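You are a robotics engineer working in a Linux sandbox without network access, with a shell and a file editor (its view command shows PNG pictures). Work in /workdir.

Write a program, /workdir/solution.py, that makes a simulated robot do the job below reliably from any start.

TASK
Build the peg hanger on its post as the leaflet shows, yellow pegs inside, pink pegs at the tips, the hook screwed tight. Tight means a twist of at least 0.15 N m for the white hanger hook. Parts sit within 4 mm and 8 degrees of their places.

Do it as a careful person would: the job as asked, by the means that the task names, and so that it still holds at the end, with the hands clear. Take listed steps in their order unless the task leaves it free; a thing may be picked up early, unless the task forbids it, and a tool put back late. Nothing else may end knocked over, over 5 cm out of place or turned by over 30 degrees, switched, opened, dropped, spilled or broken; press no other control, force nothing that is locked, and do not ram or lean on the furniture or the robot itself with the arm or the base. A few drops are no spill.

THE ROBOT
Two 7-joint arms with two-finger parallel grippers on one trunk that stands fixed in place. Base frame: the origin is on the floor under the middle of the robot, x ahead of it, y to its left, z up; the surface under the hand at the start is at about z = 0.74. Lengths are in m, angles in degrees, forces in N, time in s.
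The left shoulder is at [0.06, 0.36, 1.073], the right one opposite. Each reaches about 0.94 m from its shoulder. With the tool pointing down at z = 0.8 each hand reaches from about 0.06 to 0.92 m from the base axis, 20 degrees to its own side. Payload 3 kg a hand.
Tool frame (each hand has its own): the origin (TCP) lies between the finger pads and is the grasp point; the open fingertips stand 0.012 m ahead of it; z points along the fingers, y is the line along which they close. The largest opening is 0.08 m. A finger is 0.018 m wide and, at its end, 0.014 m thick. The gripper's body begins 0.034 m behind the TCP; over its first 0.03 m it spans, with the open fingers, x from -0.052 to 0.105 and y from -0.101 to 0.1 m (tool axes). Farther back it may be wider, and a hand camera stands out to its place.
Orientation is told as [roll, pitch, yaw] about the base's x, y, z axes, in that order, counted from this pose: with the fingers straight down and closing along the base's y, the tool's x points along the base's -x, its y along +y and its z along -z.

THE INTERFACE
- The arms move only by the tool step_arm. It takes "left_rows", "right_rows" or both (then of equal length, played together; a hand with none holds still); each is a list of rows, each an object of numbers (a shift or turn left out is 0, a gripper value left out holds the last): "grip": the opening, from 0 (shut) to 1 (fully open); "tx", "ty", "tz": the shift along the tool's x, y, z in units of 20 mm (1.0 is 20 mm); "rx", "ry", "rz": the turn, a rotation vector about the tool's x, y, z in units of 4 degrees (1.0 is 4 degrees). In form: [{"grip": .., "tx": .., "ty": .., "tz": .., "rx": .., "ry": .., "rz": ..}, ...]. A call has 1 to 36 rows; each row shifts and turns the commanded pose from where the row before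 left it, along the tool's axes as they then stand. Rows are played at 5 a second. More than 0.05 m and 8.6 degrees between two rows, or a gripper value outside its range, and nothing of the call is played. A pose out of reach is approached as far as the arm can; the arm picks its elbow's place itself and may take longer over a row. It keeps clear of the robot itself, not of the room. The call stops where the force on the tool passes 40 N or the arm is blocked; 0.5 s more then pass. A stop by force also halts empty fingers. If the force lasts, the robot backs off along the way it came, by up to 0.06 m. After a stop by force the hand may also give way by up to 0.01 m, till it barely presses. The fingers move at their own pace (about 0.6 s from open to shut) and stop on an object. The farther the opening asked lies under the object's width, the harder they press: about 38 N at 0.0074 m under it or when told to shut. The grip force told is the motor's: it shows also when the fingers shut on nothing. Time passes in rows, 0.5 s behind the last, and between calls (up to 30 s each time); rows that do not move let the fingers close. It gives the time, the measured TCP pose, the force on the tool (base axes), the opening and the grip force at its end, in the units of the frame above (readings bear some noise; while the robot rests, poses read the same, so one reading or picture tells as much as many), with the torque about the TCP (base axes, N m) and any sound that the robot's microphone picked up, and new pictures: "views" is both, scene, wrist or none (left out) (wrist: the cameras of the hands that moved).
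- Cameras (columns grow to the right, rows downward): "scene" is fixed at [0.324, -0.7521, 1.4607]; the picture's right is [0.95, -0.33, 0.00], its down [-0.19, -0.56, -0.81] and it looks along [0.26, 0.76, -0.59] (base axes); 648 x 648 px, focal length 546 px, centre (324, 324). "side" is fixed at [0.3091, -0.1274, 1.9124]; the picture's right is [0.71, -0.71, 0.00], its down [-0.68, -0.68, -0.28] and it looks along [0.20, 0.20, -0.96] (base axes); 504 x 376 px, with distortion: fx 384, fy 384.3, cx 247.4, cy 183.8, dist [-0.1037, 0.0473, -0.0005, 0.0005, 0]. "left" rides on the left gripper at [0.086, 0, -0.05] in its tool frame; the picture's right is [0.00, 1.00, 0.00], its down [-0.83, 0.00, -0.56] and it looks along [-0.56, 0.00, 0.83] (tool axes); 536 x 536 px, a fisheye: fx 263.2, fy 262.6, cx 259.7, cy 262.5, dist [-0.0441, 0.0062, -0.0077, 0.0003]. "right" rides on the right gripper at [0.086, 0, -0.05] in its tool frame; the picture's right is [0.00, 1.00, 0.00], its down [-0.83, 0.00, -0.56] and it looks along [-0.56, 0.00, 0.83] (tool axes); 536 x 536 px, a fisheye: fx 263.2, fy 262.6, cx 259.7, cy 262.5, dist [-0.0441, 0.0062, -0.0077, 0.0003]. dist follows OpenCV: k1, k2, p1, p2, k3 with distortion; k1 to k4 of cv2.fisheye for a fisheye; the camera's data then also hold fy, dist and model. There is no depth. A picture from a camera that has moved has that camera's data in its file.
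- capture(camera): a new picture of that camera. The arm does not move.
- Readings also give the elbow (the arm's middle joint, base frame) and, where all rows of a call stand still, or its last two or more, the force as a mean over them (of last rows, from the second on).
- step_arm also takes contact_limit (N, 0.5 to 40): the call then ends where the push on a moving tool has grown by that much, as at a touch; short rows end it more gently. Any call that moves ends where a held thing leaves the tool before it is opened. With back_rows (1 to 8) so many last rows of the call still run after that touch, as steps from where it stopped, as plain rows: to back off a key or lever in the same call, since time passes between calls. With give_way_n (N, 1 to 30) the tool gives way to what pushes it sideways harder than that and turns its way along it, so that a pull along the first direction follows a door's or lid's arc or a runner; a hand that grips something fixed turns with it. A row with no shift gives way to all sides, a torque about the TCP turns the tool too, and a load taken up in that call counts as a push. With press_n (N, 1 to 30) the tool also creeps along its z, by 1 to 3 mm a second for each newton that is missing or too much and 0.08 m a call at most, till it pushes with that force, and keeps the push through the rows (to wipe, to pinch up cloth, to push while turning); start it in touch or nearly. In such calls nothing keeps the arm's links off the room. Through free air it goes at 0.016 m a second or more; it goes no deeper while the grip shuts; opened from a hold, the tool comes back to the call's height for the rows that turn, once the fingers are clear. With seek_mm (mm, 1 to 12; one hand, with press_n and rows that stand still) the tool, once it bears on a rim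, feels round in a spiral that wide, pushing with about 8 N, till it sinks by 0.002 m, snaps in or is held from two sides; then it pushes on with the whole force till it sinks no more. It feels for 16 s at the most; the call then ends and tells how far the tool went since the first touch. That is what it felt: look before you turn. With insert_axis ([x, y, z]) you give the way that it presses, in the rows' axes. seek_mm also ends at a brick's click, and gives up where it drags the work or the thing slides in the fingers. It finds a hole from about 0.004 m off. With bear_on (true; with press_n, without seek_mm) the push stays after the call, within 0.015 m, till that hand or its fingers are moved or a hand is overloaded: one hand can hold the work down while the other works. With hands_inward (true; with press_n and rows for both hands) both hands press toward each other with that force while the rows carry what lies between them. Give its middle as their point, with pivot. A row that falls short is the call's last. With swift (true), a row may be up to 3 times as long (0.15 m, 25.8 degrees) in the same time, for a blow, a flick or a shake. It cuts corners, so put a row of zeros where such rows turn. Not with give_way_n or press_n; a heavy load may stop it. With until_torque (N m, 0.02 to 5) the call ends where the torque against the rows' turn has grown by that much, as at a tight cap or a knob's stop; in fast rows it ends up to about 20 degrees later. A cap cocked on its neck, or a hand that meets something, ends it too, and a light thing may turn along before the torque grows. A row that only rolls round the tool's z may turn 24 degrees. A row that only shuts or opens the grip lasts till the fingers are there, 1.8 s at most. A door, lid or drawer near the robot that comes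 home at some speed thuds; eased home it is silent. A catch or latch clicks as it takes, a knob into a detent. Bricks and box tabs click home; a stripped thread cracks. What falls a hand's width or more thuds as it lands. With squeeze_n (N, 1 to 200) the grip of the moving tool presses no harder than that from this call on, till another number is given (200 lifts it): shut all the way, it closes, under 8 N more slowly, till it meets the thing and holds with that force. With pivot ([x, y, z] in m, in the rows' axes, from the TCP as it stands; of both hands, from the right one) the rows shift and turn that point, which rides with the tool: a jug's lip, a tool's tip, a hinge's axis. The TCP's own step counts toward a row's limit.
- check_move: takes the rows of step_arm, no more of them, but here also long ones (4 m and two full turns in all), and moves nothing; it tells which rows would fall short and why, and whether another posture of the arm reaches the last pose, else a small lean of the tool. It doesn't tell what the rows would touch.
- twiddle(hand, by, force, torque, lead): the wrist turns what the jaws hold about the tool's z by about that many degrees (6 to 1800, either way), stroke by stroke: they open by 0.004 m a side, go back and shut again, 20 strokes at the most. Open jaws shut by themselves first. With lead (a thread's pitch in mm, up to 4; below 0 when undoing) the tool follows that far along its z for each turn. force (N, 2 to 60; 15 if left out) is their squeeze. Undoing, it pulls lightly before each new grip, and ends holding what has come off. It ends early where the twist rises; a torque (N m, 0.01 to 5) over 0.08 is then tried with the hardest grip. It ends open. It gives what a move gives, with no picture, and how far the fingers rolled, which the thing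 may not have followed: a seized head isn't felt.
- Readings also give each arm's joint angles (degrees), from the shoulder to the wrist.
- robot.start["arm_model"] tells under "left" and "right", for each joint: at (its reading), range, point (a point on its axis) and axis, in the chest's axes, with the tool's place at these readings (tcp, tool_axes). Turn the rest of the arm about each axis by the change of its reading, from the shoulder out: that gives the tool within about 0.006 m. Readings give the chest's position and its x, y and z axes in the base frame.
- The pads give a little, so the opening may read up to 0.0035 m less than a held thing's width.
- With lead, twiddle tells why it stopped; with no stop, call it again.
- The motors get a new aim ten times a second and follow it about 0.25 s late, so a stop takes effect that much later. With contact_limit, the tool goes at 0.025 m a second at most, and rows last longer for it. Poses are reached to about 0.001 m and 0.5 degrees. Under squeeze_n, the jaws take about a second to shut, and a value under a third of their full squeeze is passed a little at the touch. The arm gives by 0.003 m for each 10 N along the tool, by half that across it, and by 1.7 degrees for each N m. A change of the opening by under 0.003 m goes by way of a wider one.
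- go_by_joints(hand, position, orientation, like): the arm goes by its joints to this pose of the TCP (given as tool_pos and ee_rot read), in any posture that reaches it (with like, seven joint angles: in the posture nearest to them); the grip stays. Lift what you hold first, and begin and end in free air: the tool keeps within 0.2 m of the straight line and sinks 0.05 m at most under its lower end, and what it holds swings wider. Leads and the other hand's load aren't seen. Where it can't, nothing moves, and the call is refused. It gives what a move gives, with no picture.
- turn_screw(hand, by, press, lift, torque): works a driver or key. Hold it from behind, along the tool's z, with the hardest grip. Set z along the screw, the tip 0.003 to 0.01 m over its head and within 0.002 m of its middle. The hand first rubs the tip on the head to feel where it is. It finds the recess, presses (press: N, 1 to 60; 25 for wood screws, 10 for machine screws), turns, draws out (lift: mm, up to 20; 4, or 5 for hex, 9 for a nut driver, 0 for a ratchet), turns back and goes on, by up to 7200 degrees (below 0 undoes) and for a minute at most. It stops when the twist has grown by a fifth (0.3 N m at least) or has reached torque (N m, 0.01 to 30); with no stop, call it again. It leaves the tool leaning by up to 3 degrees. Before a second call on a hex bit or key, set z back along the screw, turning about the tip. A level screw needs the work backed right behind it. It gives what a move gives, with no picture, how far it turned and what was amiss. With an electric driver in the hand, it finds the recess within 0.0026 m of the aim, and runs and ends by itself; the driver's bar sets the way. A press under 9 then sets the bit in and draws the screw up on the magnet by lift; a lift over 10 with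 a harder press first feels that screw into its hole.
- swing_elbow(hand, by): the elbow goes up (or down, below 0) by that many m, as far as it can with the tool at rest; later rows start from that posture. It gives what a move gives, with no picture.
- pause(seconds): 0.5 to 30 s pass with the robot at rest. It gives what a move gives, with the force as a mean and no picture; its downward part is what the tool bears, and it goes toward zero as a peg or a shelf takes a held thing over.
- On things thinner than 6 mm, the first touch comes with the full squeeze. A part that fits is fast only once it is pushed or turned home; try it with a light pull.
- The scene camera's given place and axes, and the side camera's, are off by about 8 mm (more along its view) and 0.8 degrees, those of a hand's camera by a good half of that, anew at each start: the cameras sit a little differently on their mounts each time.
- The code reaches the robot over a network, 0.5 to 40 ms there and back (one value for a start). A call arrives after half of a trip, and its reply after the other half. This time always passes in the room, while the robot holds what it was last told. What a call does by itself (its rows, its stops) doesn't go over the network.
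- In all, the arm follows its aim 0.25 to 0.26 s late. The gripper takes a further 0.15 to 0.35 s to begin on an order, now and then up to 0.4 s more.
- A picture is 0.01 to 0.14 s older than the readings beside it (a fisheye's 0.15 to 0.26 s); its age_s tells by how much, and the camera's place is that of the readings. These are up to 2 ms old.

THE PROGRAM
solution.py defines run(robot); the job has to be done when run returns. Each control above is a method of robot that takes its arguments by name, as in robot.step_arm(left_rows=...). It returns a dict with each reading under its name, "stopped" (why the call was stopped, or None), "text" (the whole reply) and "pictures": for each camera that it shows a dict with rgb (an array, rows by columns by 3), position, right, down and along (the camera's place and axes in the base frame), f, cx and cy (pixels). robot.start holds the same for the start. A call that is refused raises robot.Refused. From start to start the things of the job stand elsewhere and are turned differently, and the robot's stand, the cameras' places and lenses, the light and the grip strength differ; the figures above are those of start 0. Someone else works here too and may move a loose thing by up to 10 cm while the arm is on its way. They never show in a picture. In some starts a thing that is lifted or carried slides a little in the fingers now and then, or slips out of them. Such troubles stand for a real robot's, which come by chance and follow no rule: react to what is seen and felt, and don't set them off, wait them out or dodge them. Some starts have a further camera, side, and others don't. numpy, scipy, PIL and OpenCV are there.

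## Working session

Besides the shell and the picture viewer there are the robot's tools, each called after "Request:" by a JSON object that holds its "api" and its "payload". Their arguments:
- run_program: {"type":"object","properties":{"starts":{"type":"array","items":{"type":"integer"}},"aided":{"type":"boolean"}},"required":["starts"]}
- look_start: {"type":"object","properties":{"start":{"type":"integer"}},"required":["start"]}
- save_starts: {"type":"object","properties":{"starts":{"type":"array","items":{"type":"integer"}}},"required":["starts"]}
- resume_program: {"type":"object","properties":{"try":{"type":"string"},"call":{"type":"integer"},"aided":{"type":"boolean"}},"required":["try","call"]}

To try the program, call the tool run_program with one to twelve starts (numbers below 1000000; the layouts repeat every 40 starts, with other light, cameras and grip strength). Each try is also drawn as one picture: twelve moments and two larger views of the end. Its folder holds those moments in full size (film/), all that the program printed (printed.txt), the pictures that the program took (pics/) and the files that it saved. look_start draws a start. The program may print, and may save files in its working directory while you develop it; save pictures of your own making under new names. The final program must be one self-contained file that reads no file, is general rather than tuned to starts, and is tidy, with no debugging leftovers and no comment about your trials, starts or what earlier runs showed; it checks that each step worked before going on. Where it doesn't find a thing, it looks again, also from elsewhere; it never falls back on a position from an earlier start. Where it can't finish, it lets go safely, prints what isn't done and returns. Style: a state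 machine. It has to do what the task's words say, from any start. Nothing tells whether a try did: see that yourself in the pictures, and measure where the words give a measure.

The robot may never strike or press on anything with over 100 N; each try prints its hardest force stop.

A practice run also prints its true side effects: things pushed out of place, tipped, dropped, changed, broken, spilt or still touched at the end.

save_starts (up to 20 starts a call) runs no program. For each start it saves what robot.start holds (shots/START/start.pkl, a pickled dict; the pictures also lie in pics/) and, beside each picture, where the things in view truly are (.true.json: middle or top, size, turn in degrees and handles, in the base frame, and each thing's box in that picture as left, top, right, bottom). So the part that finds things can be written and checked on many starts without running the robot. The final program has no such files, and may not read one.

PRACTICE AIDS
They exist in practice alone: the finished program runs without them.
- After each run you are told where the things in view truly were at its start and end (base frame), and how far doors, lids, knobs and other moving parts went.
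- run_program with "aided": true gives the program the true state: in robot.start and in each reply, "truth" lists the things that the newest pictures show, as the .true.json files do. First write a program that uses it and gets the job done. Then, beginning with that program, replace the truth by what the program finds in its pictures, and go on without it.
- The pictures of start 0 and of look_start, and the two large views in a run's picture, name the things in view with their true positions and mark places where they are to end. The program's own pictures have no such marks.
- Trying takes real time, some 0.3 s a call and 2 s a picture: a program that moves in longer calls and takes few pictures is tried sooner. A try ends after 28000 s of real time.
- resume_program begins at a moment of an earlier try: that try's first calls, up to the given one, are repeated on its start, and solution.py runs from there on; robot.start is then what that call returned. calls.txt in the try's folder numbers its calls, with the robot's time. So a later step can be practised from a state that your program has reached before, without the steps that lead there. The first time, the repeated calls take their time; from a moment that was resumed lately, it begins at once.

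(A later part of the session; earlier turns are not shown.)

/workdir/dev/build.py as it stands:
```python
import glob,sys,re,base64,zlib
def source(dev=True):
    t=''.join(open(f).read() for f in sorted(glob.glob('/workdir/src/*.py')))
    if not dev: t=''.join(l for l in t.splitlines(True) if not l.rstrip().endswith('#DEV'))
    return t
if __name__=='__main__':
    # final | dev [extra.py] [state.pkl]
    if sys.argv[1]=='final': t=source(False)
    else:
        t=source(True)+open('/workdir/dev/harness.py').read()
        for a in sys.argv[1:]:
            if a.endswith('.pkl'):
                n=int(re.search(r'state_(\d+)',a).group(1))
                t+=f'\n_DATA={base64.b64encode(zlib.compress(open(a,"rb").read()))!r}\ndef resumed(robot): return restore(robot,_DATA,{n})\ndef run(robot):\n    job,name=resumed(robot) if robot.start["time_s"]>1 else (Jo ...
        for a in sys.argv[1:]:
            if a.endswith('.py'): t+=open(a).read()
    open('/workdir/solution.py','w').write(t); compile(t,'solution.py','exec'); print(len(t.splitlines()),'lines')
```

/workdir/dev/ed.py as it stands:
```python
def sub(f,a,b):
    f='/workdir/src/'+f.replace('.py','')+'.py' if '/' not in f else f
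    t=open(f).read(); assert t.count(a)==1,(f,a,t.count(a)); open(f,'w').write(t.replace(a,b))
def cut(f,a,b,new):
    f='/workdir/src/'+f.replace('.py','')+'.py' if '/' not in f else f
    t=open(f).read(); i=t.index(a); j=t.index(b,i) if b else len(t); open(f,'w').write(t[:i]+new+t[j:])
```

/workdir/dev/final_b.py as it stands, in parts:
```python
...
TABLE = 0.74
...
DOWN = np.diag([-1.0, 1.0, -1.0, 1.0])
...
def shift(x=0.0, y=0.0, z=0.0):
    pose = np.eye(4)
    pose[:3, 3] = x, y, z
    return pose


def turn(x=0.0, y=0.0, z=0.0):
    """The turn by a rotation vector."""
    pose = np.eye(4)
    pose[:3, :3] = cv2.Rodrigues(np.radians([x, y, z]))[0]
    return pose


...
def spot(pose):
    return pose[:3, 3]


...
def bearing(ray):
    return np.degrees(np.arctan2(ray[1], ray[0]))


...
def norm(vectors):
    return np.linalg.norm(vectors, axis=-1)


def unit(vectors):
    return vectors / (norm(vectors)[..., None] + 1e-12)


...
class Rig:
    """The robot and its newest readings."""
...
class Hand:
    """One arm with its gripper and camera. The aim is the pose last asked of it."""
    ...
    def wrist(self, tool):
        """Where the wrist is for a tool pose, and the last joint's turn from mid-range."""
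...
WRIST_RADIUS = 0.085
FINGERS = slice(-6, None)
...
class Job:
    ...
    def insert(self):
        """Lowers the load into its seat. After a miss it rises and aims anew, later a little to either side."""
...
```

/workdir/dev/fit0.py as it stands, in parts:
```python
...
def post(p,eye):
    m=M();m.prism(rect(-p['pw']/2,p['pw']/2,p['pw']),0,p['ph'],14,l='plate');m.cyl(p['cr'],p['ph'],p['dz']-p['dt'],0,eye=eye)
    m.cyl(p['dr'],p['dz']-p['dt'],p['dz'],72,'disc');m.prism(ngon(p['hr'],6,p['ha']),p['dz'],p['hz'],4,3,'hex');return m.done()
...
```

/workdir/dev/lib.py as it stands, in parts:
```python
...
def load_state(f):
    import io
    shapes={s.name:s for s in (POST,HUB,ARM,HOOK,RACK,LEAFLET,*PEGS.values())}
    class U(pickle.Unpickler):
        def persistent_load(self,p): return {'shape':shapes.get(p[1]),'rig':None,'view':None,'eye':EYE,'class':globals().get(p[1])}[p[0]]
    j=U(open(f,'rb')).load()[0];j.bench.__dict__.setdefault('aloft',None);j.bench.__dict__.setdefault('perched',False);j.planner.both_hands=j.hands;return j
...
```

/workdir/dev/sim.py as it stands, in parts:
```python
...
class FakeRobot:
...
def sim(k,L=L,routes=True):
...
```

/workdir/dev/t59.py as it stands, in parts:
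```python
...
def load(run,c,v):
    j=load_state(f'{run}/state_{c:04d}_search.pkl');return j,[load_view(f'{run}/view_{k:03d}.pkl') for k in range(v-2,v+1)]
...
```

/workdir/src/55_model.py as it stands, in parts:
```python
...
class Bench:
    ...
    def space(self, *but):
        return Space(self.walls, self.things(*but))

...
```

```bash
cd /workdir; ls; cat src/50_plan* | head -400
```

```text
dev
pics
runs
shots
solution.py
src
src_bak_0610
src_bak_0940
src_final_a
src_final_b
start0


# ---------------------------------------------------------------- the room

def find_wall(view, axis, along, across):
    """The foot of a wall: where the wood gives way to a bluer tone."""
    points = np.full((len(along), len(across), 3), TABLE)
    points[..., axis], points[..., 1 - axis] = along[:, None], across
    seen = view.shows(points.reshape(-1, 3)).reshape(points.shape[:2])
    rows = seen.mean(1) > 0.4
    blue = np.percentile(np.where(seen, sample(view.tone, view.project(points))[..., 2], 9), 20, axis=1)[rows]
    wood = blue < (np.median(blue[:40]) + np.median(blue[-15:])) / 2
    return along[rows][wood].max() if wood.any() else along[-1]


def find_leaflet(views, low, high):
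    """Where between two lines of y a leaflet stands, white within its edges and less so around them."""
    ring = np.concatenate([np.linspace(start, end, 10, False)
                           for start, end in zip(oblong(2, 2), np.roll(oblong(2, 2), 1, 0))])
    probes = np.concatenate([stacked(ring * np.add([148.5, 210], margin) + [148.5, 0], [0])
                             for margin in (-9, -22, 9, 22)])
    poses = [shift(x, y, TABLE) @ turn(z=yaw) for x in np.arange(0.74, 1.0, 0.012)
             for y in np.arange(low, high, 0.015) for yaw in range(-15, 16, 3)]
    points = np.array([carried(pose @ SHEET, probes * MM) for pose in poses])
    signs = np.repeat([1, -1], len(probes) // 2)
    scores = sum(view.likeness("white", view.project(points)) @ signs for view in views)
    return fit(LEAFLET, poses[scores.argmax()], views, (8, 8, 3, 0, 0, 2))


# ---------------------------------------------------------------- keeping clear

HAND_BULK = np.array([[[-31, -104, -120], [31, 104, -60]], [[-56, -21, -88], [-28, 21, -43]],
                      [[72, -21, -89], [113, 21, -42]], [[28, -8, -103], [82, 8, -63]],
                      [[-47, -47, -260], [47, 47, -117]], [[-26, -96, -165], [26, 96, -117]]]) * MM
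WRIST_RADIUS = 0.085
FINGERS = slice(-6, None)


@functools.cache
def hand_boxes(millimetres):
    """The hand as boxes; the last six are the fingers, with room to spare sideways."""
    boxes = np.r_[HAND_BULK, gripper_shape(millimetres * MM).boxes()]
    boxes[FINGERS] += np.array([[-1, -1, 0], [1, 1, 0]]) * MM
    return boxes


def backed(tool, pose, distance):
    """A tool pose on its way to a part in this pose: from above if both are fairly upright, else along the fingers."""
    return raised(tool, distance) if lean_of(pose) < 20 and lean_of(tool @ DOWN) < 45 else tool @ shift(z=-distance)


class Space:
    """The free space between the walls (x of the back one, y of the left one) and some things."""

    def __init__(self, walls, things):
        self.walls = walls
        self.points = np.concatenate([np.zeros((0, 3))] + [thing.points() for thing in things])

    def near(self, low, high):
        return self.points[((self.points > low - 0.03) & (self.points < high + 0.03)).all(1)]

    def box_gaps(self, boxes, pose):
        """Each box's distance from the nearest thing or wall, and its height over the table."""
        middles = carried(pose, boxes.mean(1))
        spans = np.ptp(boxes, axis=1) / 2 @ abs(pose[:3, :3]).T
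        low, high = middles - spans, middles + spans
        gaps = np.minimum((self.walls - high[:, :2]).min(1), 0.03)
        near = self.near(low.min(0), high.max(0))
        if len(near):
            local = carried(inverse(pose), near)
            outside = np.maximum(np.maximum(boxes[:, None, 0] - local, local - boxes[:, None, 1]), 0)
            gaps = np.minimum(gaps, np.sqrt(np.einsum("bpk,bpk->bp", outside, outside).min(1)))
        return gaps, low[:, 2] - TABLE

    def part_gap(self, shape, pose):
        """A part's distance from the nearest thing or wall."""
        corners = carried(pose, np.concatenate(shape.corners))
        near = carried(inverse(pose), self.near(corners.min(0), corners.max(0)))
        gaps = [(near @ normals.T - depths).max(1).min(initial=0.03) for normals, depths, _, _ in shape.solids]
        return min(*gaps, (self.walls - corners[:, :2]).min())

    def hand_gaps(self, hand, tool, opening):
        """The room around the fingers and around the rest of the hand."""
        gaps = np.minimum(*self.box_gaps(hand_boxes(round(opening / MM)), tool))
        wrist = hand.wrist(tool)[0]
        around = min(*self.walls - wrist[:2], wrist[2] - TABLE, norm(self.points - wrist).min(initial=1)) - WRIST_RADIUS
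        return gaps[FINGERS].min(), min(gaps[:-6].min(), around)

    def crowding(self, hand, tool, opening, pose=EYE):
        """What it costs to bring the tool to a part in this pose; infinite where it cannot be done."""
        least = 1.0
        for distance in (0, 0.02, 0.05, 0.08):
            passed = backed(tool, pose, distance)
            if hand.strain(passed) == np.inf:
                return np.inf
            fingers, body = self.hand_gaps(hand, passed, opening)
            least = min(least, body)
            if fingers < 0.5 * MM or least < 3 * MM:
                return np.inf
        return 3 * max(0.0, 1 - least / 0.012)

    def travel_gap(self, hand, tool, opening):
        gap = min(self.hand_gaps(hand, tool, opening))
        if hand.load is not None:
            shape, pose = hand.load.shape, tool @ hand.hold
            gap = min(gap, self.part_gap(shape, pose), shape.bottom(pose) - TABLE)
        return gap

    def route(self, hand, goal, opening):
        """The corners of a free way from the hand's aim to a goal, with as wide a margin as there is."""
        start = hand.aim
        ends = [(end, self.travel_gap(hand, end, opening)) for end in (start, goal)]
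        ends[1] = goal, max(ends[1][1], 2.5 * MM)
        least = min(0.2 * MM, ends[0][1])
        far = norm(spot(goal)[:2] - spot(start)[:2]) > 0.07
        ways = [out + back[::-1] for out in self.exits(hand, start, far) for back in self.exits(hand, goal, far)]
        ways.sort(key=lambda way: norm(np.diff([spot(pose) for pose in way], axis=0)).sum() + 0.02 * len(way))

        def passable(pose, margin):
            wanted = min([margin] + [gap - MM + 0.1 * apart(end, pose)[0] for end, gap in ends])
            return hand.within_reach(pose) and self.travel_gap(hand, pose, opening) >= max(wanted, least)

        def free(one, other, margin):
            key = one.tobytes(), other.tobytes(), margin
            if key not in checked:
                checked[key] = all(passable(pose, margin) for pose in hand.line(one, other, 0.015, 10)[::-1])
            return checked[key]

        checked = {}
        for margin, way in itertools.product((0.012, 0.006, 0.003), ways):
            legs = sorted(zip(way, way[1:]), key=lambda leg: norm(spot(leg[0]) - spot(leg[1])))
            if all(free(*leg, margin) for leg in legs):
                return way[1:]
        raise Setback(f"no free way for the {hand.side} hand")

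    def exits(self, hand, pose, far):
        """Short ways out of a pose: straight up, or first to one side."""
        lowest = self.box_gaps(hand_boxes(0), pose)[1].min() - 0.025
        if hand.load is not None:
            lowest = min(lowest, hand.load.shape.bottom(pose @ hand.hold) - TABLE)
        least = max(0.0, 0.08 - lowest) if far else 0.0
        ways = [[pose, raised(pose, least + more)] if least + more else [pose]
                for more in (0, 0.025, 0.05, 0.08, 0.12, 0.18)]
        for step in polygon(1, 6):
            near, aside = shift(*0.025 * step) @ pose, shift(*0.13 * step) @ pose
            ways += [[pose, side, raised(side, least + more)] for side in (near, aside) for more in (0.03, 0.12)]
            ways.append([pose, raised(pose, least + 0.05), raised(aside, least + 0.12)])
        behind = pose @ shift(z=-0.08)
        return ways + [[pose, behind, raised(behind, least + more)] for more in (0, 0.08)]


# ---------------------------------------------------------------- grasps

Grasp = collections.namedtuple("Grasp", "tool width cost drop", defaults=[0.0])
Move = collections.namedtuple("Move", "cost hand part grasp seat goal purpose way", defaults=["grasp", None])
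Drag = collections.namedtuple("Drag", "hand part tool step")
SPARE_OPENING = 11 * MM
TILTS = 0, 10, -10, 20, -20, 30, -30, 40, -40


def tip_depth(tilt):
    """How far the fingertips reach below the grasp point (mm)."""
    return 12 * np.cos(np.radians(tilt)) + 9.5 * abs(np.sin(np.radians(tilt)))


def from_above(x, z, heading, tilt, width, cost=0.0):
    tool = shift(x * MM, 0, z * MM) @ turn(z=heading) @ DOWN @ turn(y=tilt)
    return Grasp(tool, width * MM, cost + abs(tilt) / 15 + (tilt / 40) ** 2)


def slanting(floor, side, heading, tilt, width, cost):
    """A grasp whose fingertips keep off two planes: one at a height, and one to the side that they point to."""
    sine, cosine = abs(np.sin(np.radians(tilt))), np.cos(np.radians(tilt))
    tips = shift(np.sign(tilt) * (1.5 - side + 9.5 * cosine) * MM, 0, (floor + 9.5 * sine) * MM)
    return Grasp(turn(z=heading) @ tips @ DOWN @ turn(y=tilt) @ shift(z=-12 * MM), width * MM, cost)


def lying_peg_grasp(heading, tilt):
    """A slanting grasp of a peg's head that keeps the fingers off the table; the peg is let go half way in."""
    width, half = (20.2, 7) if heading % 180 else (14, 10.1)
    return slanting(-4.7, half, heading, tilt, width, 6 + abs(abs(tilt) - 45) / 10)._replace(drop=28 * MM)


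def shank_grasp(side, x, heading, tilt):
    """A grasp across the shank of a peg that lies on one of its sides, to lay it down elsewhere."""
    width, half = (13, 4.25) if side % 180 else (8.5, 6.3)
    grasp = from_above(x, 1.5 - half + tip_depth(tilt), heading, tilt, width, 9)
    return grasp._replace(tool=turn(z=side) @ turn(y=90) @ grasp.tool)


def rolled_arm_grasp(roll, x, heading, tilt):
    """A slanting grasp of an arm that lies on its side or its back, to stand it on end."""
    width, half = (9.8, 8) if roll % 180 else (16, 4.9)
    grasp = from_above(x, 1.5 - half + tip_depth(tilt), heading, tilt, width, 2)
    return grasp._replace(tool=shift(z=4.9 * MM) @ turn(x=roll) @ grasp.tool)


def all_round(shape, grasps, step):
    """The grasps turned in steps about the shape's axis, but for those in which the hand would hit the shape."""
    space = Space(np.full(2, np.inf), [Part(shape, EYE)])
    turned = [grasp._replace(tool=turn(z=yaw) @ grasp.tool) for grasp in grasps for yaw in range(0, 360, step)]
    return [grasp for grasp in turned
            if space.box_gaps(hand_boxes(round((grasp.width + SPARE_OPENING) / MM)), grasp.tool)[0].min() > 0]


def hub_grasps():
    """By the pin or by a tab; from the side for a hub that lies upside down."""
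    pin = [from_above(0, floor + tip_depth(tilt), 0, tilt, 11.4, cost)
           for floor, cost in ((36.5, 0), (40, 4)) for tilt in TILTS]
    tabs = [from_above(36, 20 + tip_depth(tilt), heading, tilt, 6, 3) for heading in (0, 180) for tilt in TILTS]
    sideways = [from_above(44, 32, heading, sign * tilt, 6, 3)
                for heading, sign in ((0, 1), (180, -1)) for tilt in (90, 104)]
    return all_round(HUB, pin, 20) + all_round(HUB, tabs + sideways, 60)


def arm_grasps():
    bar = [from_above(x, 1.5 + tip_depth(tilt), heading, tilt, 16, (x - 25) / 50 + 0.5 * (heading == 0))
           for x in (25, 45, 70, 95, 112) for heading in (0, 180) for tilt in TILTS]
    socket = [from_above(0.1, 11.3 + tip_depth(tilt), heading, tilt, 21, 1.5)
              for heading in (90, 270) for tilt in TILTS]
    sideways = [slanting(10.8, 8, heading, sign * tilt, 21, 5) for heading in (90, 270) for sign in (1, -1)
                for tilt in (35, 45, 55)]
    return bar + socket + sideways + [rolled_arm_grasp(roll, 88, heading, sign * tilt) for roll in (90, 180, 270)
                                      for heading, sign in ((0, 1), (180, -1)) for tilt in (15, 25, 40)]


def hook_grasps():
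    """By the ring's wire or across the ring; by the boss or the disc for a hook that lies on its side."""
    steep = -95, -80, -65, 65, 80, 95
    wire = [from_above(0, RING, 0, tilt, 8.7) for tilt in TILTS + steep]
    wire = [grasp._replace(tool=grasp.tool @ shift(z=-21.5 * MM)) for grasp in wire]
    ring = [from_above(0, RING + 2, 90, tilt, 50.1, 3) for tilt in TILTS + steep]
    boss = [from_above(4 * np.sign(tilt), 6.5 + tip_depth(tilt), 0, tilt, 30) for tilt in (-68, 68)]
    disc = [Grasp(shift(37 * MM, 0, 2.2 * MM) @ turn(y=-90) @ turn(z=roll), 4.4 * MM, 2.0) for roll in (90, -90)]
    return all_round(HOOK, wire + ring, 180) + all_round(HOOK, boss + disc, 20)


def peg_grasps():
    """By the head or the shank. For a slot with little room, the peg is let go before it is home."""
    headings = 0, 90, 180, 270
    head = [from_above(0, 1.3 + tip_depth(tilt), heading, tilt, *((20.2, 2.5) if heading % 180 else (14, 0)))
            for heading in headings for tilt in range(-30, 31, 5)]
    early = [grasp._replace(cost=grasp.cost + drop / 9, drop=drop * MM) for grasp in head for drop in (18, 36)]
    lying = [lying_peg_grasp(heading, sign * tilt)
             for heading in headings for sign in (1, -1) for tilt in (30, 40, 50, 60, 75, 90)]
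    shank = [shank_grasp(side, x, heading, tilt)
             for side in headings for x in (15, 27, 42) for heading in (0, 180) for tilt in (0, 25, -25, 45, -45)]
    return head + early + lying + shank


@functools.cache
def grasps_of(shape):
    return {HUB: hub_grasps, ARM: arm_grasps, HOOK: hook_grasps}.get(shape, peg_grasps)()


def presses_on(part):
    """Tool poses in which the shut fingertips hover just over the top of a part, the best first."""
    points, way = part.points(), part.lengthwise
    choices = np.random.default_rng(0).uniform([-35, -0.46, -9, 0], [60, 0.46, 9, 360], (8000, 4))
    for tilt, share, side, heading in sorted(choices, key=lambda choice: norm(choice[:3] / [30, 0.3, 9])):
        place = part.middle + share * np.ptp(points @ way) * way
        place[2] = points[norm((points - place)[:, :2]) < 0.017, 2].max(initial=place[2]) + 3 * MM
        tip = np.array([-np.clip(tilt, -9, 9), side, 12]) * MM
        yield shift(*place) @ turn(z=heading) @ DOWN @ turn(y=tilt) @ shift(*-tip)


def sweep(step):
    """The shifts along a step on the table, the farthest first."""
    return [shift(*step * share) for share in np.linspace(1, 0, int(norm(step) / 0.012) + 2)]


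def shunning(tool, shunned):
    """The surcharge for a tool pose that is like those at which something went wrong."""
    return sum(2.0 for other in shunned if norm(spot(tool) - spot(other)) < 0.012 and apart(tool, other)[1] < 16)


def best_move(walls, things, offers, goals, grasps, shunned):
    """The cheapest way for one hand to take one of the offered parts to one of the goals.

    Offers are (cost, hand, part) and goals are (cost, seat, pose of the part).
    """
    options = []
    for (price, hand, part), grasp in itertools.product(offers, grasps):
        taking = price + grasp.cost + hand.strain(part.pose @ grasp.tool)
        if taking < np.inf:
            options += [Move(taking + cost + hand.strain(goal @ grasp.tool), hand, part, grasp, seat, goal)
                        for cost, seat, goal in goals if seat.parent is None or lean_of(grasp.tool @ DOWN) < 62]
    spaces = {part: Space(walls, [thing for thing in things if thing is not part]) for _, _, part in offers}
    known, best = {}, None

    def crowding(move, pose):
        tool = pose @ move.grasp.tool
        key = move.hand, tool.tobytes()
        if key not in known:
            known[key] = spaces[move.part].crowding(move.hand, tool, move.grasp.width + SPARE_OPENING, pose)
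            known[key] += shunning(tool, shunned)
        return known[key]

    for move in sorted(options, key=lambda move: move.cost):
        bound = np.inf if best is None else best.cost
        if move.cost >= bound:
            break
        cost = move.cost + crowding(move, move.part.pose)
        if cost < bound:
            cost += crowding(move, raised(move.goal, min(move.grasp.drop, move.seat.depth)))
            best = move._replace(cost=cost) if cost < bound else best
    return best
```

```bash
cd /workdir; grep -n "def look_at" -A45 src/60_job*; cat dev/t75.py; cat dev/simall.sh; diff <(cat dev/final_b.py) solution.py
```

```text
56:    def look_at(self, place, height, heading=0, tilt=0):
57-        """A view from as nearly over a place as the hand can get."""
58-        hand, space = self.hand, self.bench.space()
59-        ray = unit(np.subtract(place[:2], hand.shoulder[:2]))
60-        attitude = turn(z=bearing(ray) + hand.sign * heading) @ DOWN @ turn(y=tilt)
61-        for back in np.arange(0.04, 0.4, 0.01):
62-            tool = shift(*place[:2] - back * ray, height + max(0.0, back - 0.2)) @ attitude
63-            if hand.strain(tool) < np.inf and space.travel_gap(hand, tool, hand.width) > 0.015:
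64-                self.travel(tool)
65-                return hand.look()
66-        raise Setback("there is no room to look from")
67-
68-    def lose(self, part):
69-        """Strikes a part off, to be looked for around its last place."""
70-        self.bench.forget(part)
71-        self.places = [part.middle[:2]] + sorted(CORNERS, key=lambda corner: norm(corner - part.middle[:2]))[:3]
72-
73-    # ------------------------------------------------------------ finding things
74-
75-    def survey(self):
76-        """Finds the walls, the leaflets and the post."""
77-        self.views = []
78-        for x, y, z in LOOKOUTS:
79-            self.use(self.hands[y < 0])
80-            self.travel(shift(x, y, z + 0.01 * self.setbacks) @ DOWN, FULL_OPENING)
81-            self.views.append(self.hand.look())
82-        self.bench.measure_room(self.views[:2], self.views[2:])
83-        found = [item for view in self.views for item in search(view, POST, (0.4, -0.3), (0.95, 0.45))]
84-        if not found:
85-            raise Setback("the post is not in sight")
86-        self.bench.set_post(max(found, key=first)[1])
87-        return self.calibrate
88-
89-    def calibrate(self):
90-        """Learns how a hand's camera sits, from views of the post."""
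91-        post = self.bench.post
92-        self.use(self.uncalibrated[0])
93-        views = [self.look_at(spot(post.pose), *stance)
94-                 for stance in ((0.96, 80), (0.92, 0, 15), (0.97, 0, -15), (0.93, -80), (0.94, -170))]
95-        pose, match = calibrate(self.hand, post.pose, views + [view for view in self.views if view.hand is self.hand])
96-        if match < SURE - 0.1:
97-            self.bench.post = None
98-            raise Setback("the views of the post do not agree")
99-        post.pose = max((pose, pose @ turn(z=90)), key=lambda pose: fit(SPIGOT, pose, views, [0.3] * 6, FINE)[1])
100-        del self.uncalibrated[0]
101-        if self.uncalibrated:
from lib import *
import os,re
seen={}
for r in sorted(glob.glob('/workdir/runs/0*_start*'))[::-1]:
    k=int(r.split('start')[1])%40;fs=sorted(glob.glob(r+'/view_*.pkl'))
    if k in seen or len(fs)<38 or not glob.glob(r+'/state_0000*'): continue
    try: j=load_state(sorted(glob.glob(r+'/state_*choose.pkl'))[0])
    except Exception as e: continue
    wall=j.bench.walls[1];best=(1,None)
    for f in fs[:70]:
        d=pickle.load(open(f,'rb'));T=d['tool'];h=j.hands[d['side']=='right'];w=h.wrist(T)[0]
        fl=w+.05*unit(np.cross(spot(T)-w,T[:3,2]));g=wall-fl[1]-.085
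        if g<best[0]: best=g,d['side'][0]+say(T)
    seen[k]=sorted(glob.glob(r+'/state_*choose.pkl'))[0];print(k,os.path.basename(r),round(wall*1e3),round(best[0]*1e3),best[1] if best[0]<.02 else '')
pickle.dump(seen,open('/workdir/dev/first_states.pkl','wb'))
export OMP_NUM_THREADS=1 OPENBLAS_NUM_THREADS=1
cd /workdir/dev
python sim.py 0 1 2 3 4 5 6 7 8 9 > s1.txt 2>&1 &
python sim.py 10 11 12 13 14 15 16 17 18 19 > s2.txt 2>&1; wait; cat s1.txt s2.txt
1553,1556d1552
<     def handle(self):
<         """The part by which the hanger is lifted."""
<         return (self.built(HOOK) or self.built(HUB))[0]
< 
1953c1949
<         hub, handle = self.bench.built(HUB)[0], self.bench.handle()
---
>         hub = self.bench.built(HUB)[0]
1955c1951
<         offers = [(-5 * np.log(helpers.count(helper)), hand, handle)
---
>         offers = [(-5 * np.log(helpers.count(helper)), hand)
1961,1962c1957,1959
<         """The cheapest of the offers to take the hanger by its handle through these poses of the hub."""
<         hub, handle = self.bench.built(HUB)[0], self.bench.handle()
---
>         """The cheapest of the offers (price, hand) to take the hanger through these poses of its hub."""
>         hub = self.bench.built(HUB)[0]
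>         handle = (self.bench.built(HOOK) or [hub])[0]
1965c1962
<         for price, hand, _ in offers:
---
>         for price, hand in offers:
1976c1973
<         """A move that lifts the hanger and sets it back turned: square on its spigot, with vacant seats in reach."""
---
>         """A move that lifts the hanger and sets it back turned: square on its spigot, with vacant seats nearer."""
1980a1978
>         ahead = sum(spot(seat.pose)[0] for seat in seats)
1983c1981
<             move = way and self.lifting([(0.0, hand, self.bench.handle()) for hand in self.hands], way)
---
>             move = way and self.lifting([(0.0, hand) for hand in self.hands], way)
1986a1985
>                 nearer = ahead - sum(spot(seat.pose)[0] for seat in seats)
1988,1989c1987,1988
<                 cost = move.cost + apart(before, goal)[1] / 30 + sum(gain.cost for gain in gains if gain)
<                 if any(gains) or self.bench.perched:
---
>                 cost = move.cost + apart(before, goal)[1] / 30 + sum(gain.cost for gain in gains if gain) - 20 * nearer
>                 if any(gains) or nearer > 0.02 or self.bench.perched:
```

```bash
cd /workdir; grep -n "def wrist" -A22 src/40_hand*; cat dev/sim.py; grep -n "def strain" -A30 src/40_hand*; cat dev/t38.py
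```

```text
107:    def wrist(self, tool):
108-        """Where the wrist is for a tool pose, and the last joint's turn from mid-range."""
109-        axis = tool[:3, 2]
110-        knuckle = spot(tool) - 0.2104 * axis
111-        ray = knuckle - self.shoulder
112-        outward = unit(ray - (ray @ axis) * axis)
113-        roll = np.degrees(np.arctan2(-outward @ tool[:3, 1], -outward @ tool[:3, 0]))
114-        return knuckle - 0.088 * outward, wrapped(roll + 45 * self.sign)
115-
116-    def backbend(self, tool, wrist):
117-        """By how much the tool points higher than the forearm does with the elbow up."""
118-        ray = wrist - self.shoulder
119-        stretch, level = norm(ray), norm(ray[:2])
120-        slope = np.arctan2(-ray[2], level) + np.arccos((stretch ** 2 + 0.0476) / (0.786 * stretch)) + 0.21
121-        return np.degrees(np.arcsin(np.sin(slope) * tool[:2, 2] @ ray[:2] / level + np.cos(slope) * tool[2, 2]))
122-
123-    def strain(self, tool):
124-        """Zero for an easy pose, growing toward the arm's limits, infinite beyond them."""
125-        wrist, roll = self.wrist(tool)
126-        stretch = norm(wrist - self.shoulder)
127-        if not REACH[0] < stretch < REACH[1] or abs(roll) > ROLL_LIMIT or lean_of(tool @ DOWN) > 78:
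128-            return np.inf
129-        bend = self.backbend(tool, wrist)
from ik import *
import sys,os
L=pickle.load(open('/workdir/dev/layouts.pkl','rb'))
SH={'hub':HUB,'arm':ARM,'hook':HOOK}
class FakeRobot:
    class Refused(Exception): pass
    def __init__(s,start):
        s.start=s.r=dict(start);s.k={h:Kin(start,h) for h in('left','right')};s.aim={h:s.k[h].fk(s.k[h].q)[0] for h in s.k};s.stat={h:[] for h in s.k};s.n=0;s.sw=0;s.dev=0
    def read(s):
        for h,k in s.k.items():
            T=k.fk(k.q)[0];s.r[h+'_tool_pos']=spot(T);s.r[h+'_ee_rot']=Rotation.from_matrix((T@DOWN)[:3,:3]).as_euler('xyz',degrees=True);s.r[h+'_joint angles']=k.q.copy()
        s.r['stopped']=None;s.n+=1;return s.r
    def note(s,h): k=s.k[h];s.stat[h].append([k.elbow()[1],abs(k.swivel()),abs(k.q[0]),np.delete(np.minimum(k.q-k.rng[:,0],k.rng[:,1]-k.q),3).min(),apart(k.fk(k.q)[0],s.aim[h])[0]])
    def step_arm(s,**a):
        for h in s.k:
            for r in a.get(h+'_rows',()):
                v=np.array([r.get(x,0) for x in ROW_KEYS]);A=s.aim[h];s.aim[h]=A@shift(*v[:3]*.02)@turn(*v[3:]*4)
                s.k[h].goto(A@shift(*v[:3]*.01)@turn(*v[3:]*2));s.k[h].goto(s.aim[h]);s.note(h)
                if 'grip' in r: s.r[h+'_gripper_width']=max(.01,r['grip']*.08)
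        return s.read()
    def go_by_joints(s,hand,position,orientation,like):
        k=s.k[hand];q0=k.q;k.q=np.array(like);k.goto(s.aim[hand]);s.sw+=1;s.dev=max(s.dev,apart(k.fk((q0+k.q)/2)[0],s.aim[hand])[0]);s.note(hand);return s.read()
    def report(s,wall):
        o=''
        for h,v in s.stat.items():
            v=np.array(v or [[0]*5]);o+=f' |{h[0]}'+(f' wall {(wall-v[:,0].max())*1e3:.0f}' if h=='left' else '')+f' sw {v[:,1].max():.0f} q1 {v[:,2].max():.0f} marg {v[:,3].min():.0f} err {v[:,4].max()*1e3:.0f}'
        return o+f' | swings {s.sw} dev {s.dev*1e3:.0f} calls {s.n}'
def make(k,L=L):
    s=pickle.load(open(f'/workdir/shots/{k%20}/start.pkl','rb'));rig=Rig(FakeRobot(s))
    hands=[Hand(rig,h) for h in('left','right')];b=Bench();b.walls=L[k]['walls'];b.leaflets=[Part(LEAFLET,P) for P in L[k]['leaflets']]
    for n,P in L[k]['parts']:
        if n=='post': b.set_post(P)
        elif n=='rack': b.set_rack(P if abs(yaw_of(P))<90 else P@turn(z=180))
        else: b.parts.append(Part(SH[n],P))
    for h,c in zip(b.holes,'YPYYPPYYPPPY'): b.parts.append(Part(PEGS['yellow' if c=='Y' else 'pink'],h.pose,h))
    return b,hands
def sim(k,L=L,routes=True):
    b,hands=make(k,L);pl=Planner(b,hands);out=[];t=time.time();paths={h.side:[('start',[h.aim])] for h in hands}
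    towed=False
    for n in range(40):
        sh=b.next_shape()
        if sh is None: break
        if sh in PEGS.values() and not towed:
            m=pl.tow()
            if m:
                towed=True;step=m.tow;b.move(b.rack,shift(*step)@b.rack.pose);out.append(f'TOW{m.hand.side[0]}{(step*1000).round()}({m.cost:.0f})');continue
        m=pl.next_move(sh)
        if m and not isinstance(m,Drag) and m.part.seat is m.seat: out.append('HOIST');break
        if isinstance(m,Drag):
            d=m
            if d:
                out.append(f'DRAG{d.hand.side[0]}{(d.part.middle*1000).round()}{(d.step*1000).round()}/{lean_of(d.tool@DOWN):.0f}');pl.shunned.append(d.tool)
                if routes:
                    h=d.hand
                    for o in hands:
                        if o is not h and o.active: o.travel(b.space(),PARKS[o.side],.03)
                        o.active=o is h
                    try: h.travel(b.space(),backed(d.tool,EYE,HOVER),0.0)
                    except Setback as e: out.append('!'+str(e))
                    for T in (d.tool,shift(*d.step)@d.tool,raised(shift(*d.step)@d.tool,HOVER)): h.play(h.line(h.aim,T))
                d.part.pose=shift(*d.step*.85)@d.part.pose;continue
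        if not m: out.append('STUCK '+sh.name+str([(p.middle*1000).round() for p in b.loose(sh)][:3]));break
        h=m.hand;tool=m.part.pose@m.grasp.tool;final=m.seat in b.seats[m.part.shape];dr=min(m.grasp.drop,m.seat.depth);note=''
        def go(h,T,op,tag):
            try: h.travel(b.space(h.load),T,op);r=''
            except Setback as e:
                r='!'+tag+str(e)[:6];pickle.dump((h.aim,T,op,h.side,h.hold,h.load and h.load.shape.name,[(p.shape.name,p.pose) for p in b.things(h.load)],b.walls),open(f'/tmp/fail{k}.pkl','wb'));h.play(h.line(h.aim,T))
            return r
        def put(T): h.play(h.line(h.aim,T))
        for o in hands:
            if o is not h and o.active and routes: note+=go(o,PARKS[o.side],.03,'p')
            o.active=o is h
        if routes:
            note+=go(h,backed(tool,m.part.pose,.045),m.grasp.width+SPARE_OPENING,'a');put(tool)
            put(raised(tool,(m.part.seat.depth if m.part.seat else 0)+.015));h.load,h.hold=m.part,inverse(m.grasp.tool)
            note+=go(h,raised(m.goal@m.grasp.tool,m.seat.depth+.022),m.grasp.width,'c');h.load=None;put(raised(m.goal@m.grasp.tool,dr));put(raised(m.goal@m.grasp.tool,.045+dr))
        m.part.pose=m.goal@shift(z=-.0095*(sh is HOOK and final));b.put(m.part,m.seat if m.seat.parent else None)
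        tilt=round(lean_of(m.grasp.tool@DOWN))
        out.append(('' if final else 'RELAY:')+h.side[0].upper()+m.part.shape.name[0]+(f'/{tilt}' if tilt else '')+('w' if m.grasp.width>.02 or m.grasp.width<.007 else '')+(f'({m.cost:.0f})' if m.cost>5 else '')+note)
    print(k,' '.join(out),f'{time.time()-t:.0f}s','\n    ',hands[0].rig.robot.report(b.walls[1]),flush=True)
if __name__=='__main__':
    for k in map(int,sys.argv[1:]): sim(k)
123:    def strain(self, tool):
124-        """Zero for an easy pose, growing toward the arm's limits, infinite beyond them."""
125-        wrist, roll = self.wrist(tool)
126-        stretch = norm(wrist - self.shoulder)
127-        if not REACH[0] < stretch < REACH[1] or abs(roll) > ROLL_LIMIT or lean_of(tool @ DOWN) > 78:
128-            return np.inf
129-        bend = self.backbend(tool, wrist)
130-        if bend > 20:
131-            return np.inf
132-        terms = (stretch - REACH[1]) / 0.02 + 2, (abs(roll) - ROLL_LIMIT) / 20 + 1, bend / 10
133-        return sum(max(0.0, term) for term in terms)
134-
135-    def within_reach(self, tool):
136-        wrist, roll = self.wrist(tool)
137-        return REACH[0] - 0.01 < norm(wrist - self.shoulder) < REACH[1] + 0.006 and abs(roll) < ROLL_LIMIT + 8
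138-
139-    def eased(self, tool):
140-        """A pose at the end of the arm's reach, with the tool leant back by a few degrees."""
141-        excess = norm(self.wrist(tool)[0] - self.shoulder) - REACH[1] + 0.005
142-        hinge = unit(np.cross(spot(tool) - self.shoulder, [0, 0, 1]))
143-        return shift(*spot(tool)) @ turn(*hinge * np.clip(excess / 0.0036, 0, 5)) @ shift(*-spot(tool)) @ tool
144-
145-    def attitude(self, tool):
146-        """A pose as position, lean and a heading that is counted within the wrist's range."""
147-        hinge = np.cross([0, 0, -1], tool[:3, 2])
148-        lean = unit(hinge) * lean_of(tool @ DOWN)
149-        heading = yaw_of(turn(*-lean) @ tool @ DOWN)
150-        ray = spot(tool) - self.shoulder
151-        expected = bearing(ray) + self.wrist(tool)[1] - 45 * self.sign
152-        return np.r_[spot(tool), lean, expected + wrapped(heading - expected)]
153-
from lib import *
def show(m):
    if m is None: return 'NONE'
    if isinstance(m,Drag): return f'drag {m.hand.side} tilt {lean_of(m.tool@DOWN):.0f} at {say(m.tool)} step {(m.step*1e3).round()}'
    if m.part.seat is m.seat: return f'{m.purpose} {yaw_of(m.goal):.0f} {m.hand.side} by {m.part.shape.name} w{m.grasp.width*1e3:.0f} lean {lean_of(m.grasp.tool@DOWN):.0f} cost {m.cost:.1f}'
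    return f'move {m.hand.side} cost {m.cost:.1f} grasp lean {lean_of(m.grasp.tool@DOWN):.0f} w{m.grasp.width*1e3:.0f} tool lean {lean_of(m.part.pose@m.grasp.tool@DOWN):.0f} -> '+('table' if m.seat.parent is None else m.seat.parent.shape.name)+say(m.goal)
if __name__=='__main__':
  for a in sys.argv[1:]:
    r,c=a.split(':');j=load_state(max(f for f in glob.glob(f'/workdir/runs/{r}/state_*choose.pkl') if int(f.split('state_')[1][:4])<=int(c)))
    b=j.bench;j.planner.shunned=[];sh=b.next_shape();t=time.time()
    print(a,sh.name,'post',say(b.post.pose),'rack',say(b.rack.pose),[say(p.pose) for p in b.loose(sh) if p.seat is None][:2])
    print('   ',show(j.planner.next_move(sh)),f'{time.time()-t:.0f}s',flush=True)
```

```bash
cd /workdir; cp -r src src_pre_flank; export OMP_NUM_THREADS=1 OPENBLAS_NUM_THREADS=1
PYTHONPATH=dev python - <<'E'
from ed import *
sub('50_plan','''        around = min(*self.walls - wrist[:2], wrist[2] - TABLE, norm(self.points - wrist).min(initial=1)) - WRIST_RADIUS
        return gaps[FINGERS].min(), min(gaps[:-6].min(), around)
''','''        flank = wrist + FOREARM_BULGE * unit(np.cross(spot(tool) - wrist, tool[:3, 2]))
        around = min(*self.walls - np.maximum(wrist, flank)[:2], wrist[2] - TABLE,
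                     norm(self.points - wrist).min(initial=1))
        return gaps[FINGERS].min(), min(gaps[:-6].min(), around - WRIST_RADIUS)
''')
sub('50_plan','''WRIST_RADIUS = 0.085
''','''WRIST_RADIUS = 0.085
FOREARM_BULGE = 0.05
''')
sub('60_job','''        hand, space = self.hand, self.bench.space()
        ray = unit(np.subtract(place[:2], hand.shoulder[:2]))
        attitude = turn(z=bearing(ray) + hand.sign * heading) @ DOWN @ turn(y=tilt)
        for back in np.arange(0.04, 0.4, 0.01):
            tool = shift(*place[:2] - back * ray, height''','''        hand, space = self.hand, self.bench.space()
        place = np.minimum(place[:2], [np.inf, space.walls[1] - 0.17])
        ray = unit(place - hand.shoulder[:2])
        attitude = turn(z=bearing(ray) + hand.sign * heading) @ DOWN @ turn(y=tilt)
        for back in np.arange(0.04, 0.4, 0.01):
            tool = shift(*place - back * ray, height''')
E
python dev/build.py dev; head -30 dev/lib.py; sed -i 's/m\.tow/m.way/' dev/sim.py; grep -n "def tow" -A28 src/55_model*; grep -n "look_at(" src/*; grep -n "^CORNERS\|^LOOKOUTS\|^PARKS" src/*; python - <<'E'
import sys;sys.path.insert(0,'/workdir/dev')
from lib import *
L=pickle.load(open('/workdir/dev/layouts.pkl','rb'));print(list(L) if isinstance(L,dict) else len(L));print(L[0].keys())
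print(pickle.load(open('/workdir/dev/first_states.pkl','rb')).keys())
E
```

```text
2684 lines
import sys,pickle,glob,json,time,types
sys.path.insert(0,'/workdir/dev')
import build
for _f in sorted(glob.glob('/workdir/src/*.py')): exec(compile(open(_f).read(),_f,'exec'))
def rpy_pose(p,rpy):
    T=shift(*p);T[:3,:3]=Rotation.from_euler('xyz',rpy,degrees=True).as_matrix();return T@DOWN
def fake(pic,read,h,mount=None,wood=None):
    hand=types.SimpleNamespace(pose=rpy_pose(read[h+'_tool_pos'],read[h+'_ee_rot']),width=read[h+'_gripper_width'],mount=MOUNT if mount is None else mount,wood=wood,side=h)
    return View(pic,hand)
def start_views(k):
    s=pickle.load(open(f'/workdir/shots/{k}/start.pkl','rb'))
    return {h:fake(s['pictures'][h],s,h) for h in('left','right')}
def truth(k):
    out={}
    for f in glob.glob(f'/workdir/shots/{k}/pics/*.true.json'):
        for t in json.load(open(f))['things']: out[(t['name'],tuple(t['centre']))]=t
    return list(out.values())
def true_part(t):
    T=shift(*t['centre'])@turn(z=t['yaw']);n=t['name']
    if 'hub' in n: return Part(HUB,T@shift(z=-.025))
    if 'arm' in n: return Part(ARM,T@shift(-.0558,0,-.01))
    return Part(PEGS[n.split()[0]],T@shift(z=.0245))
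def old_views(run):
    p=pickle.load(open('/workdir/dev/p0.pkl','rb'));out=[]
    for f in sorted(glob.glob(run+'/shot_*.pkl')):
        d=pickle.load(open(f,'rb'));h=d['cam']
        v=fake(d,d['read'],h,nudged(MOUNT,[p[h[0]+k] for k in 'xyzabc']));v.name=d['name'];out.append(v)
    return out
def overlay(view,shape,pose,size=440,pad=14,others=(),text=''):
    eye=carried(inverse(pose),spot(view.camera));P,T=shape.outline(eye);W=carried(pose,P)
539:    def tow(self):
540-        """A move that pulls the rack, by one of its pegs, out from under the hanger's tips."""
541-        rack = self.bench.rack
542-        axis = carried(inverse(rack.pose), spot(self.bench.post.pose))
543-        away = (np.clip(axis, RACK.cloud.min(0), RACK.cloud.max(0)) - axis) @ rack.pose[:3, :3].T * [1, 1, 0]
544-        if norm(away) > 0.162:
545-            return None
546-        moves = []
547-        for peg in (part for part in self.bench.parts if part.seat in self.bench.holes):
548-            offset = peg.middle - rack.middle
549-            price = 40 * abs(np.cross(unit(away), offset)[2]) - 10 * unit(away) @ offset
550-            grasps = [grasp for grasp in grasps_of(peg.shape) if not grasp.drop]
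551-            moves.append(best_move(self.bench.walls, self.bench.things(), [(price, hand, peg) for hand in self.hands],
552-                                   [(0.0, peg.seat, peg.pose)], grasps, self.shunned))
553-        move = min(filter(None, moves), key=first, default=None)
554-        step = unit(away) * min(0.038, 0.185 - norm(away))
555-        return move and move._replace(purpose="tow", way=step)
556-
557-    def way_out(self, hand, stops):
558-        """A move that puts the hand's load down in one of these seats, else on the table."""
559-        part, space = hand.load, self.bench.space(hand.load)
560-        grasp, moves = Grasp(inverse(hand.hold), hand.width, 0.0, 28 * MM), []
561-        for stop in stops + self.table_seats(part):
562-            for goal in stop.poses(part.shape):
563-                tool = raised(goal, min(grasp.drop, stop.depth) + 2 * MM) @ grasp.tool
564-                cost = space.crowding(hand, tool, hand.width + SPARE_OPENING, goal) + hand.strain(tool)
565-                cost += 5 * norm(spot(tool) - spot(hand.pose)) + 4 * (stop.parent is None)
566-                cost += shunning(tool, self.shunned)
567-                moves.append(Move(cost, hand, part, grasp, stop, goal))
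src/60_job.py:56:    def look_at(self, place, height, heading=0, tilt=0):
src/60_job.py:94:        views = [self.look_at(spot(post.pose), *stance)
src/60_job.py:115:        views = [self.look_at(place, 1.0, heading) for heading in HEADINGS]
src/60_job.py:162:            if rack_gone and not self.bench.find_rack(self.look_at(self.bench.rack.middle, 1.05)):
src/60_job.py:287:        view = self.look_at(spot(seat.pose), 0.97) if lean_of(hand.pose @ DOWN) > 25 else hand.look()
src/60_job.py:368:        view = self.look_at(spot(hub.pose), 1.03)
src/60_job.py:390:        self.bench.find_rack(self.look_at(self.bench.rack.middle, 1.0))
src/60_job.py:397:        views = [self.look_at(spot(self.bench.post.pose), 1.03, heading) for heading in (60, -100)]
src/60_job.py:5:PARKS = {"left": shift(0.30, 0.36, 1.15) @ DOWN, "right": shift(0.30, -0.40, 1.15) @ DOWN}
src/60_job.py:6:LOOKOUTS = ((0.5, 0.28, 1.12), (0.66, 0.28, 1.1), (0.5, -0.2, 1.12), (0.66, -0.2, 1.1))
src/60_job.py:7:CORNERS = ((0.5, 0.35), (0.8, 0.35), (0.5, 0.05), (0.8, 0.05), (0.5, -0.25), (0.8, -0.25))
[0, 1, 2, 3, 4, 5, 6, 7, 8, 9, 10, 11, 12, 13, 14, 15, 16, 17, 18, 19]
dict_keys(['parts', 'walls', 'leaflets'])
dict_keys([39, 38, 30, 29, 27, 26, 25, 24, 23, 22, 21, 20, 13, 10, 8, 7, 4, 3, 2, 1, 17, 16, 15, 12, 9, 6, 0, 14, 5, 19, 18, 11])
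```

```bash
cd /workdir/dev; export OMP_NUM_THREADS=1 OPENBLAS_NUM_THREADS=1
cat > sim2.py <<'E'
import sim,sys
from sim import *
F=pickle.load(open('/workdir/dev/first_states.pkl','rb'))
def make2(k,L=None):
    s=pickle.load(open(f'/workdir/shots/{k%20}/start.pkl','rb'));rig=Rig(FakeRobot(s))
    hands=[Hand(rig,h) for h in('left','right')];b=load_state(F[k]).bench
    print(k,'wall',b.walls.round(3),'post',say(b.post.pose),'rack',say(b.rack.pose),len(b.parts))
    return b,hands
sim.make=make2
for k in map(int,sys.argv[1:]):
    try: sim.sim(k)
    except Exception as e: print(k,'ERR',repr(e))
E
(timeout 200 python sim2.py 39 5 24 6 > s1.txt 2>&1 &
timeout 200 python sim2.py 17 22 19 > s2.txt 2>&1; wait); cat s1.txt s2.txt
```

```text
39 ERR AttributeError("'function' object has no attribute 'sim'")
5 ERR AttributeError("'function' object has no attribute 'sim'")
24 ERR AttributeError("'function' object has no attribute 'sim'")
6 ERR AttributeError("'function' object has no attribute 'sim'")
17 ERR AttributeError("'function' object has no attribute 'sim'")
22 ERR AttributeError("'function' object has no attribute 'sim'")
19 ERR AttributeError("'function' object has no attribute 'sim'")
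```

```bash
cd /workdir/dev; export OMP_NUM_THREADS=1 OPENBLAS_NUM_THREADS=1
sed -i 's/^import sim,sys/import sim as S,sys/; s/^sim.make=/S.make=/; s/sim\.sim(k)/S.sim(k)/' sim2.py
(timeout 200 python sim2.py 39 5 24 6 > s1.txt 2>&1 &
timeout 200 python sim2.py 17 22 19 > s2.txt 2>&1; wait); cat s1.txt s2.txt
```

```text
39 wall [1.088 0.546] post [710.1  49.9 740. ] [0. 0. 0.] rack [ 661.1 -227.7  740. ] [-2.2  0.   0. ] 20
39 Rh/40(8) La RELAY:Ra/10w Ra Ra La RELAY:La/10w(5) La DRAGl[939. 379. 750.][-29.  28.]/25 RELAY:La/20w(8) La/10 Rh/30w(9) Ly/10(5) RELAY:Ry Ly Ly/20 Ry Ry Ry Lp/20w(6) Rp/30(6) Lp/15 Rp Rp Rp 106s 
      |l wall 148 sw 35 q1 49 marg 23 err 0 |r sw 22 q1 79 marg 21 err 0 | swings 15 dev 14 calls 204
5 wall [1.042 0.534] post [660.1  49.8 740. ] [0. 0. 0.] rack [ 576.3 -149.2  740. ] [1. 0. 0.] 20
5 Rh/30w(9) La La La La La RELAY:La/20w(6) La Rh TOWr[  1. -38.   0.](0) Ry/10 Ly Ry Ly/10 Ry Ry/5 Rp/20 Lp/5 Lp/5 Rp Rp Rp/5 53s 
      |l wall 138 sw 31 q1 48 marg 32 err 0 |r sw 27 q1 32 marg 24 err 0 | swings 3 dev 6 calls 143
17 wall [1.032 0.644] post [660.1 149.7 740. ] [ 0.  0. -0.] rack [ 582.3 -142.5  740. ] [6.7 0.  0. ] 20
17 Lh La La La La La La Rh/20 Ly Ry Ly Ly Ly Ly/10 Lp/5 Lp Lp Lp Rp Rp 51s 
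      |l wall 146 sw 29 q1 44 marg 23 err 0 |r sw 21 q1 49 marg 37 err 0 | swings 6 dev 13 calls 141
22 wall [1.03 0.54] post [660.2  49.7 740. ] [-0.  0. -0.] rack [ 522.  -199.1  740. ] [152.5   0.    0. ] 20
22 Lh La La La La La La Rh/10 Ry Ly Ry Ly Ly Ry Rp/15 Lp/5 Lp Lp Lp Rp 55s 
      |l wall 129 sw 27 q1 38 marg 31 err 0 |r sw 17 q1 52 marg 38 err 0 | swings 2 dev 1 calls 132
19 wall [1.086 0.588] post [710.1  99.6 740. ] [ 0.  0. -0.] rack [ 675.4 -220.7  740. ] [8.5 0.  0. ] 20
19 Lh Ra/40(9) Ra La La La RELAY:La/10 La Rh/40w(10) Ly/5 RELAY:Ry Ly Ly/20 Ry Ry Ry Lp/15(6) Lp/20w(6) Lp/25 Rp Rp Rp 55s 
      |l wall 149 sw 31 q1 57 marg 17 err 0 |r sw 23 q1 58 marg 26 err 0 | swings 8 dev 14 calls 162
```

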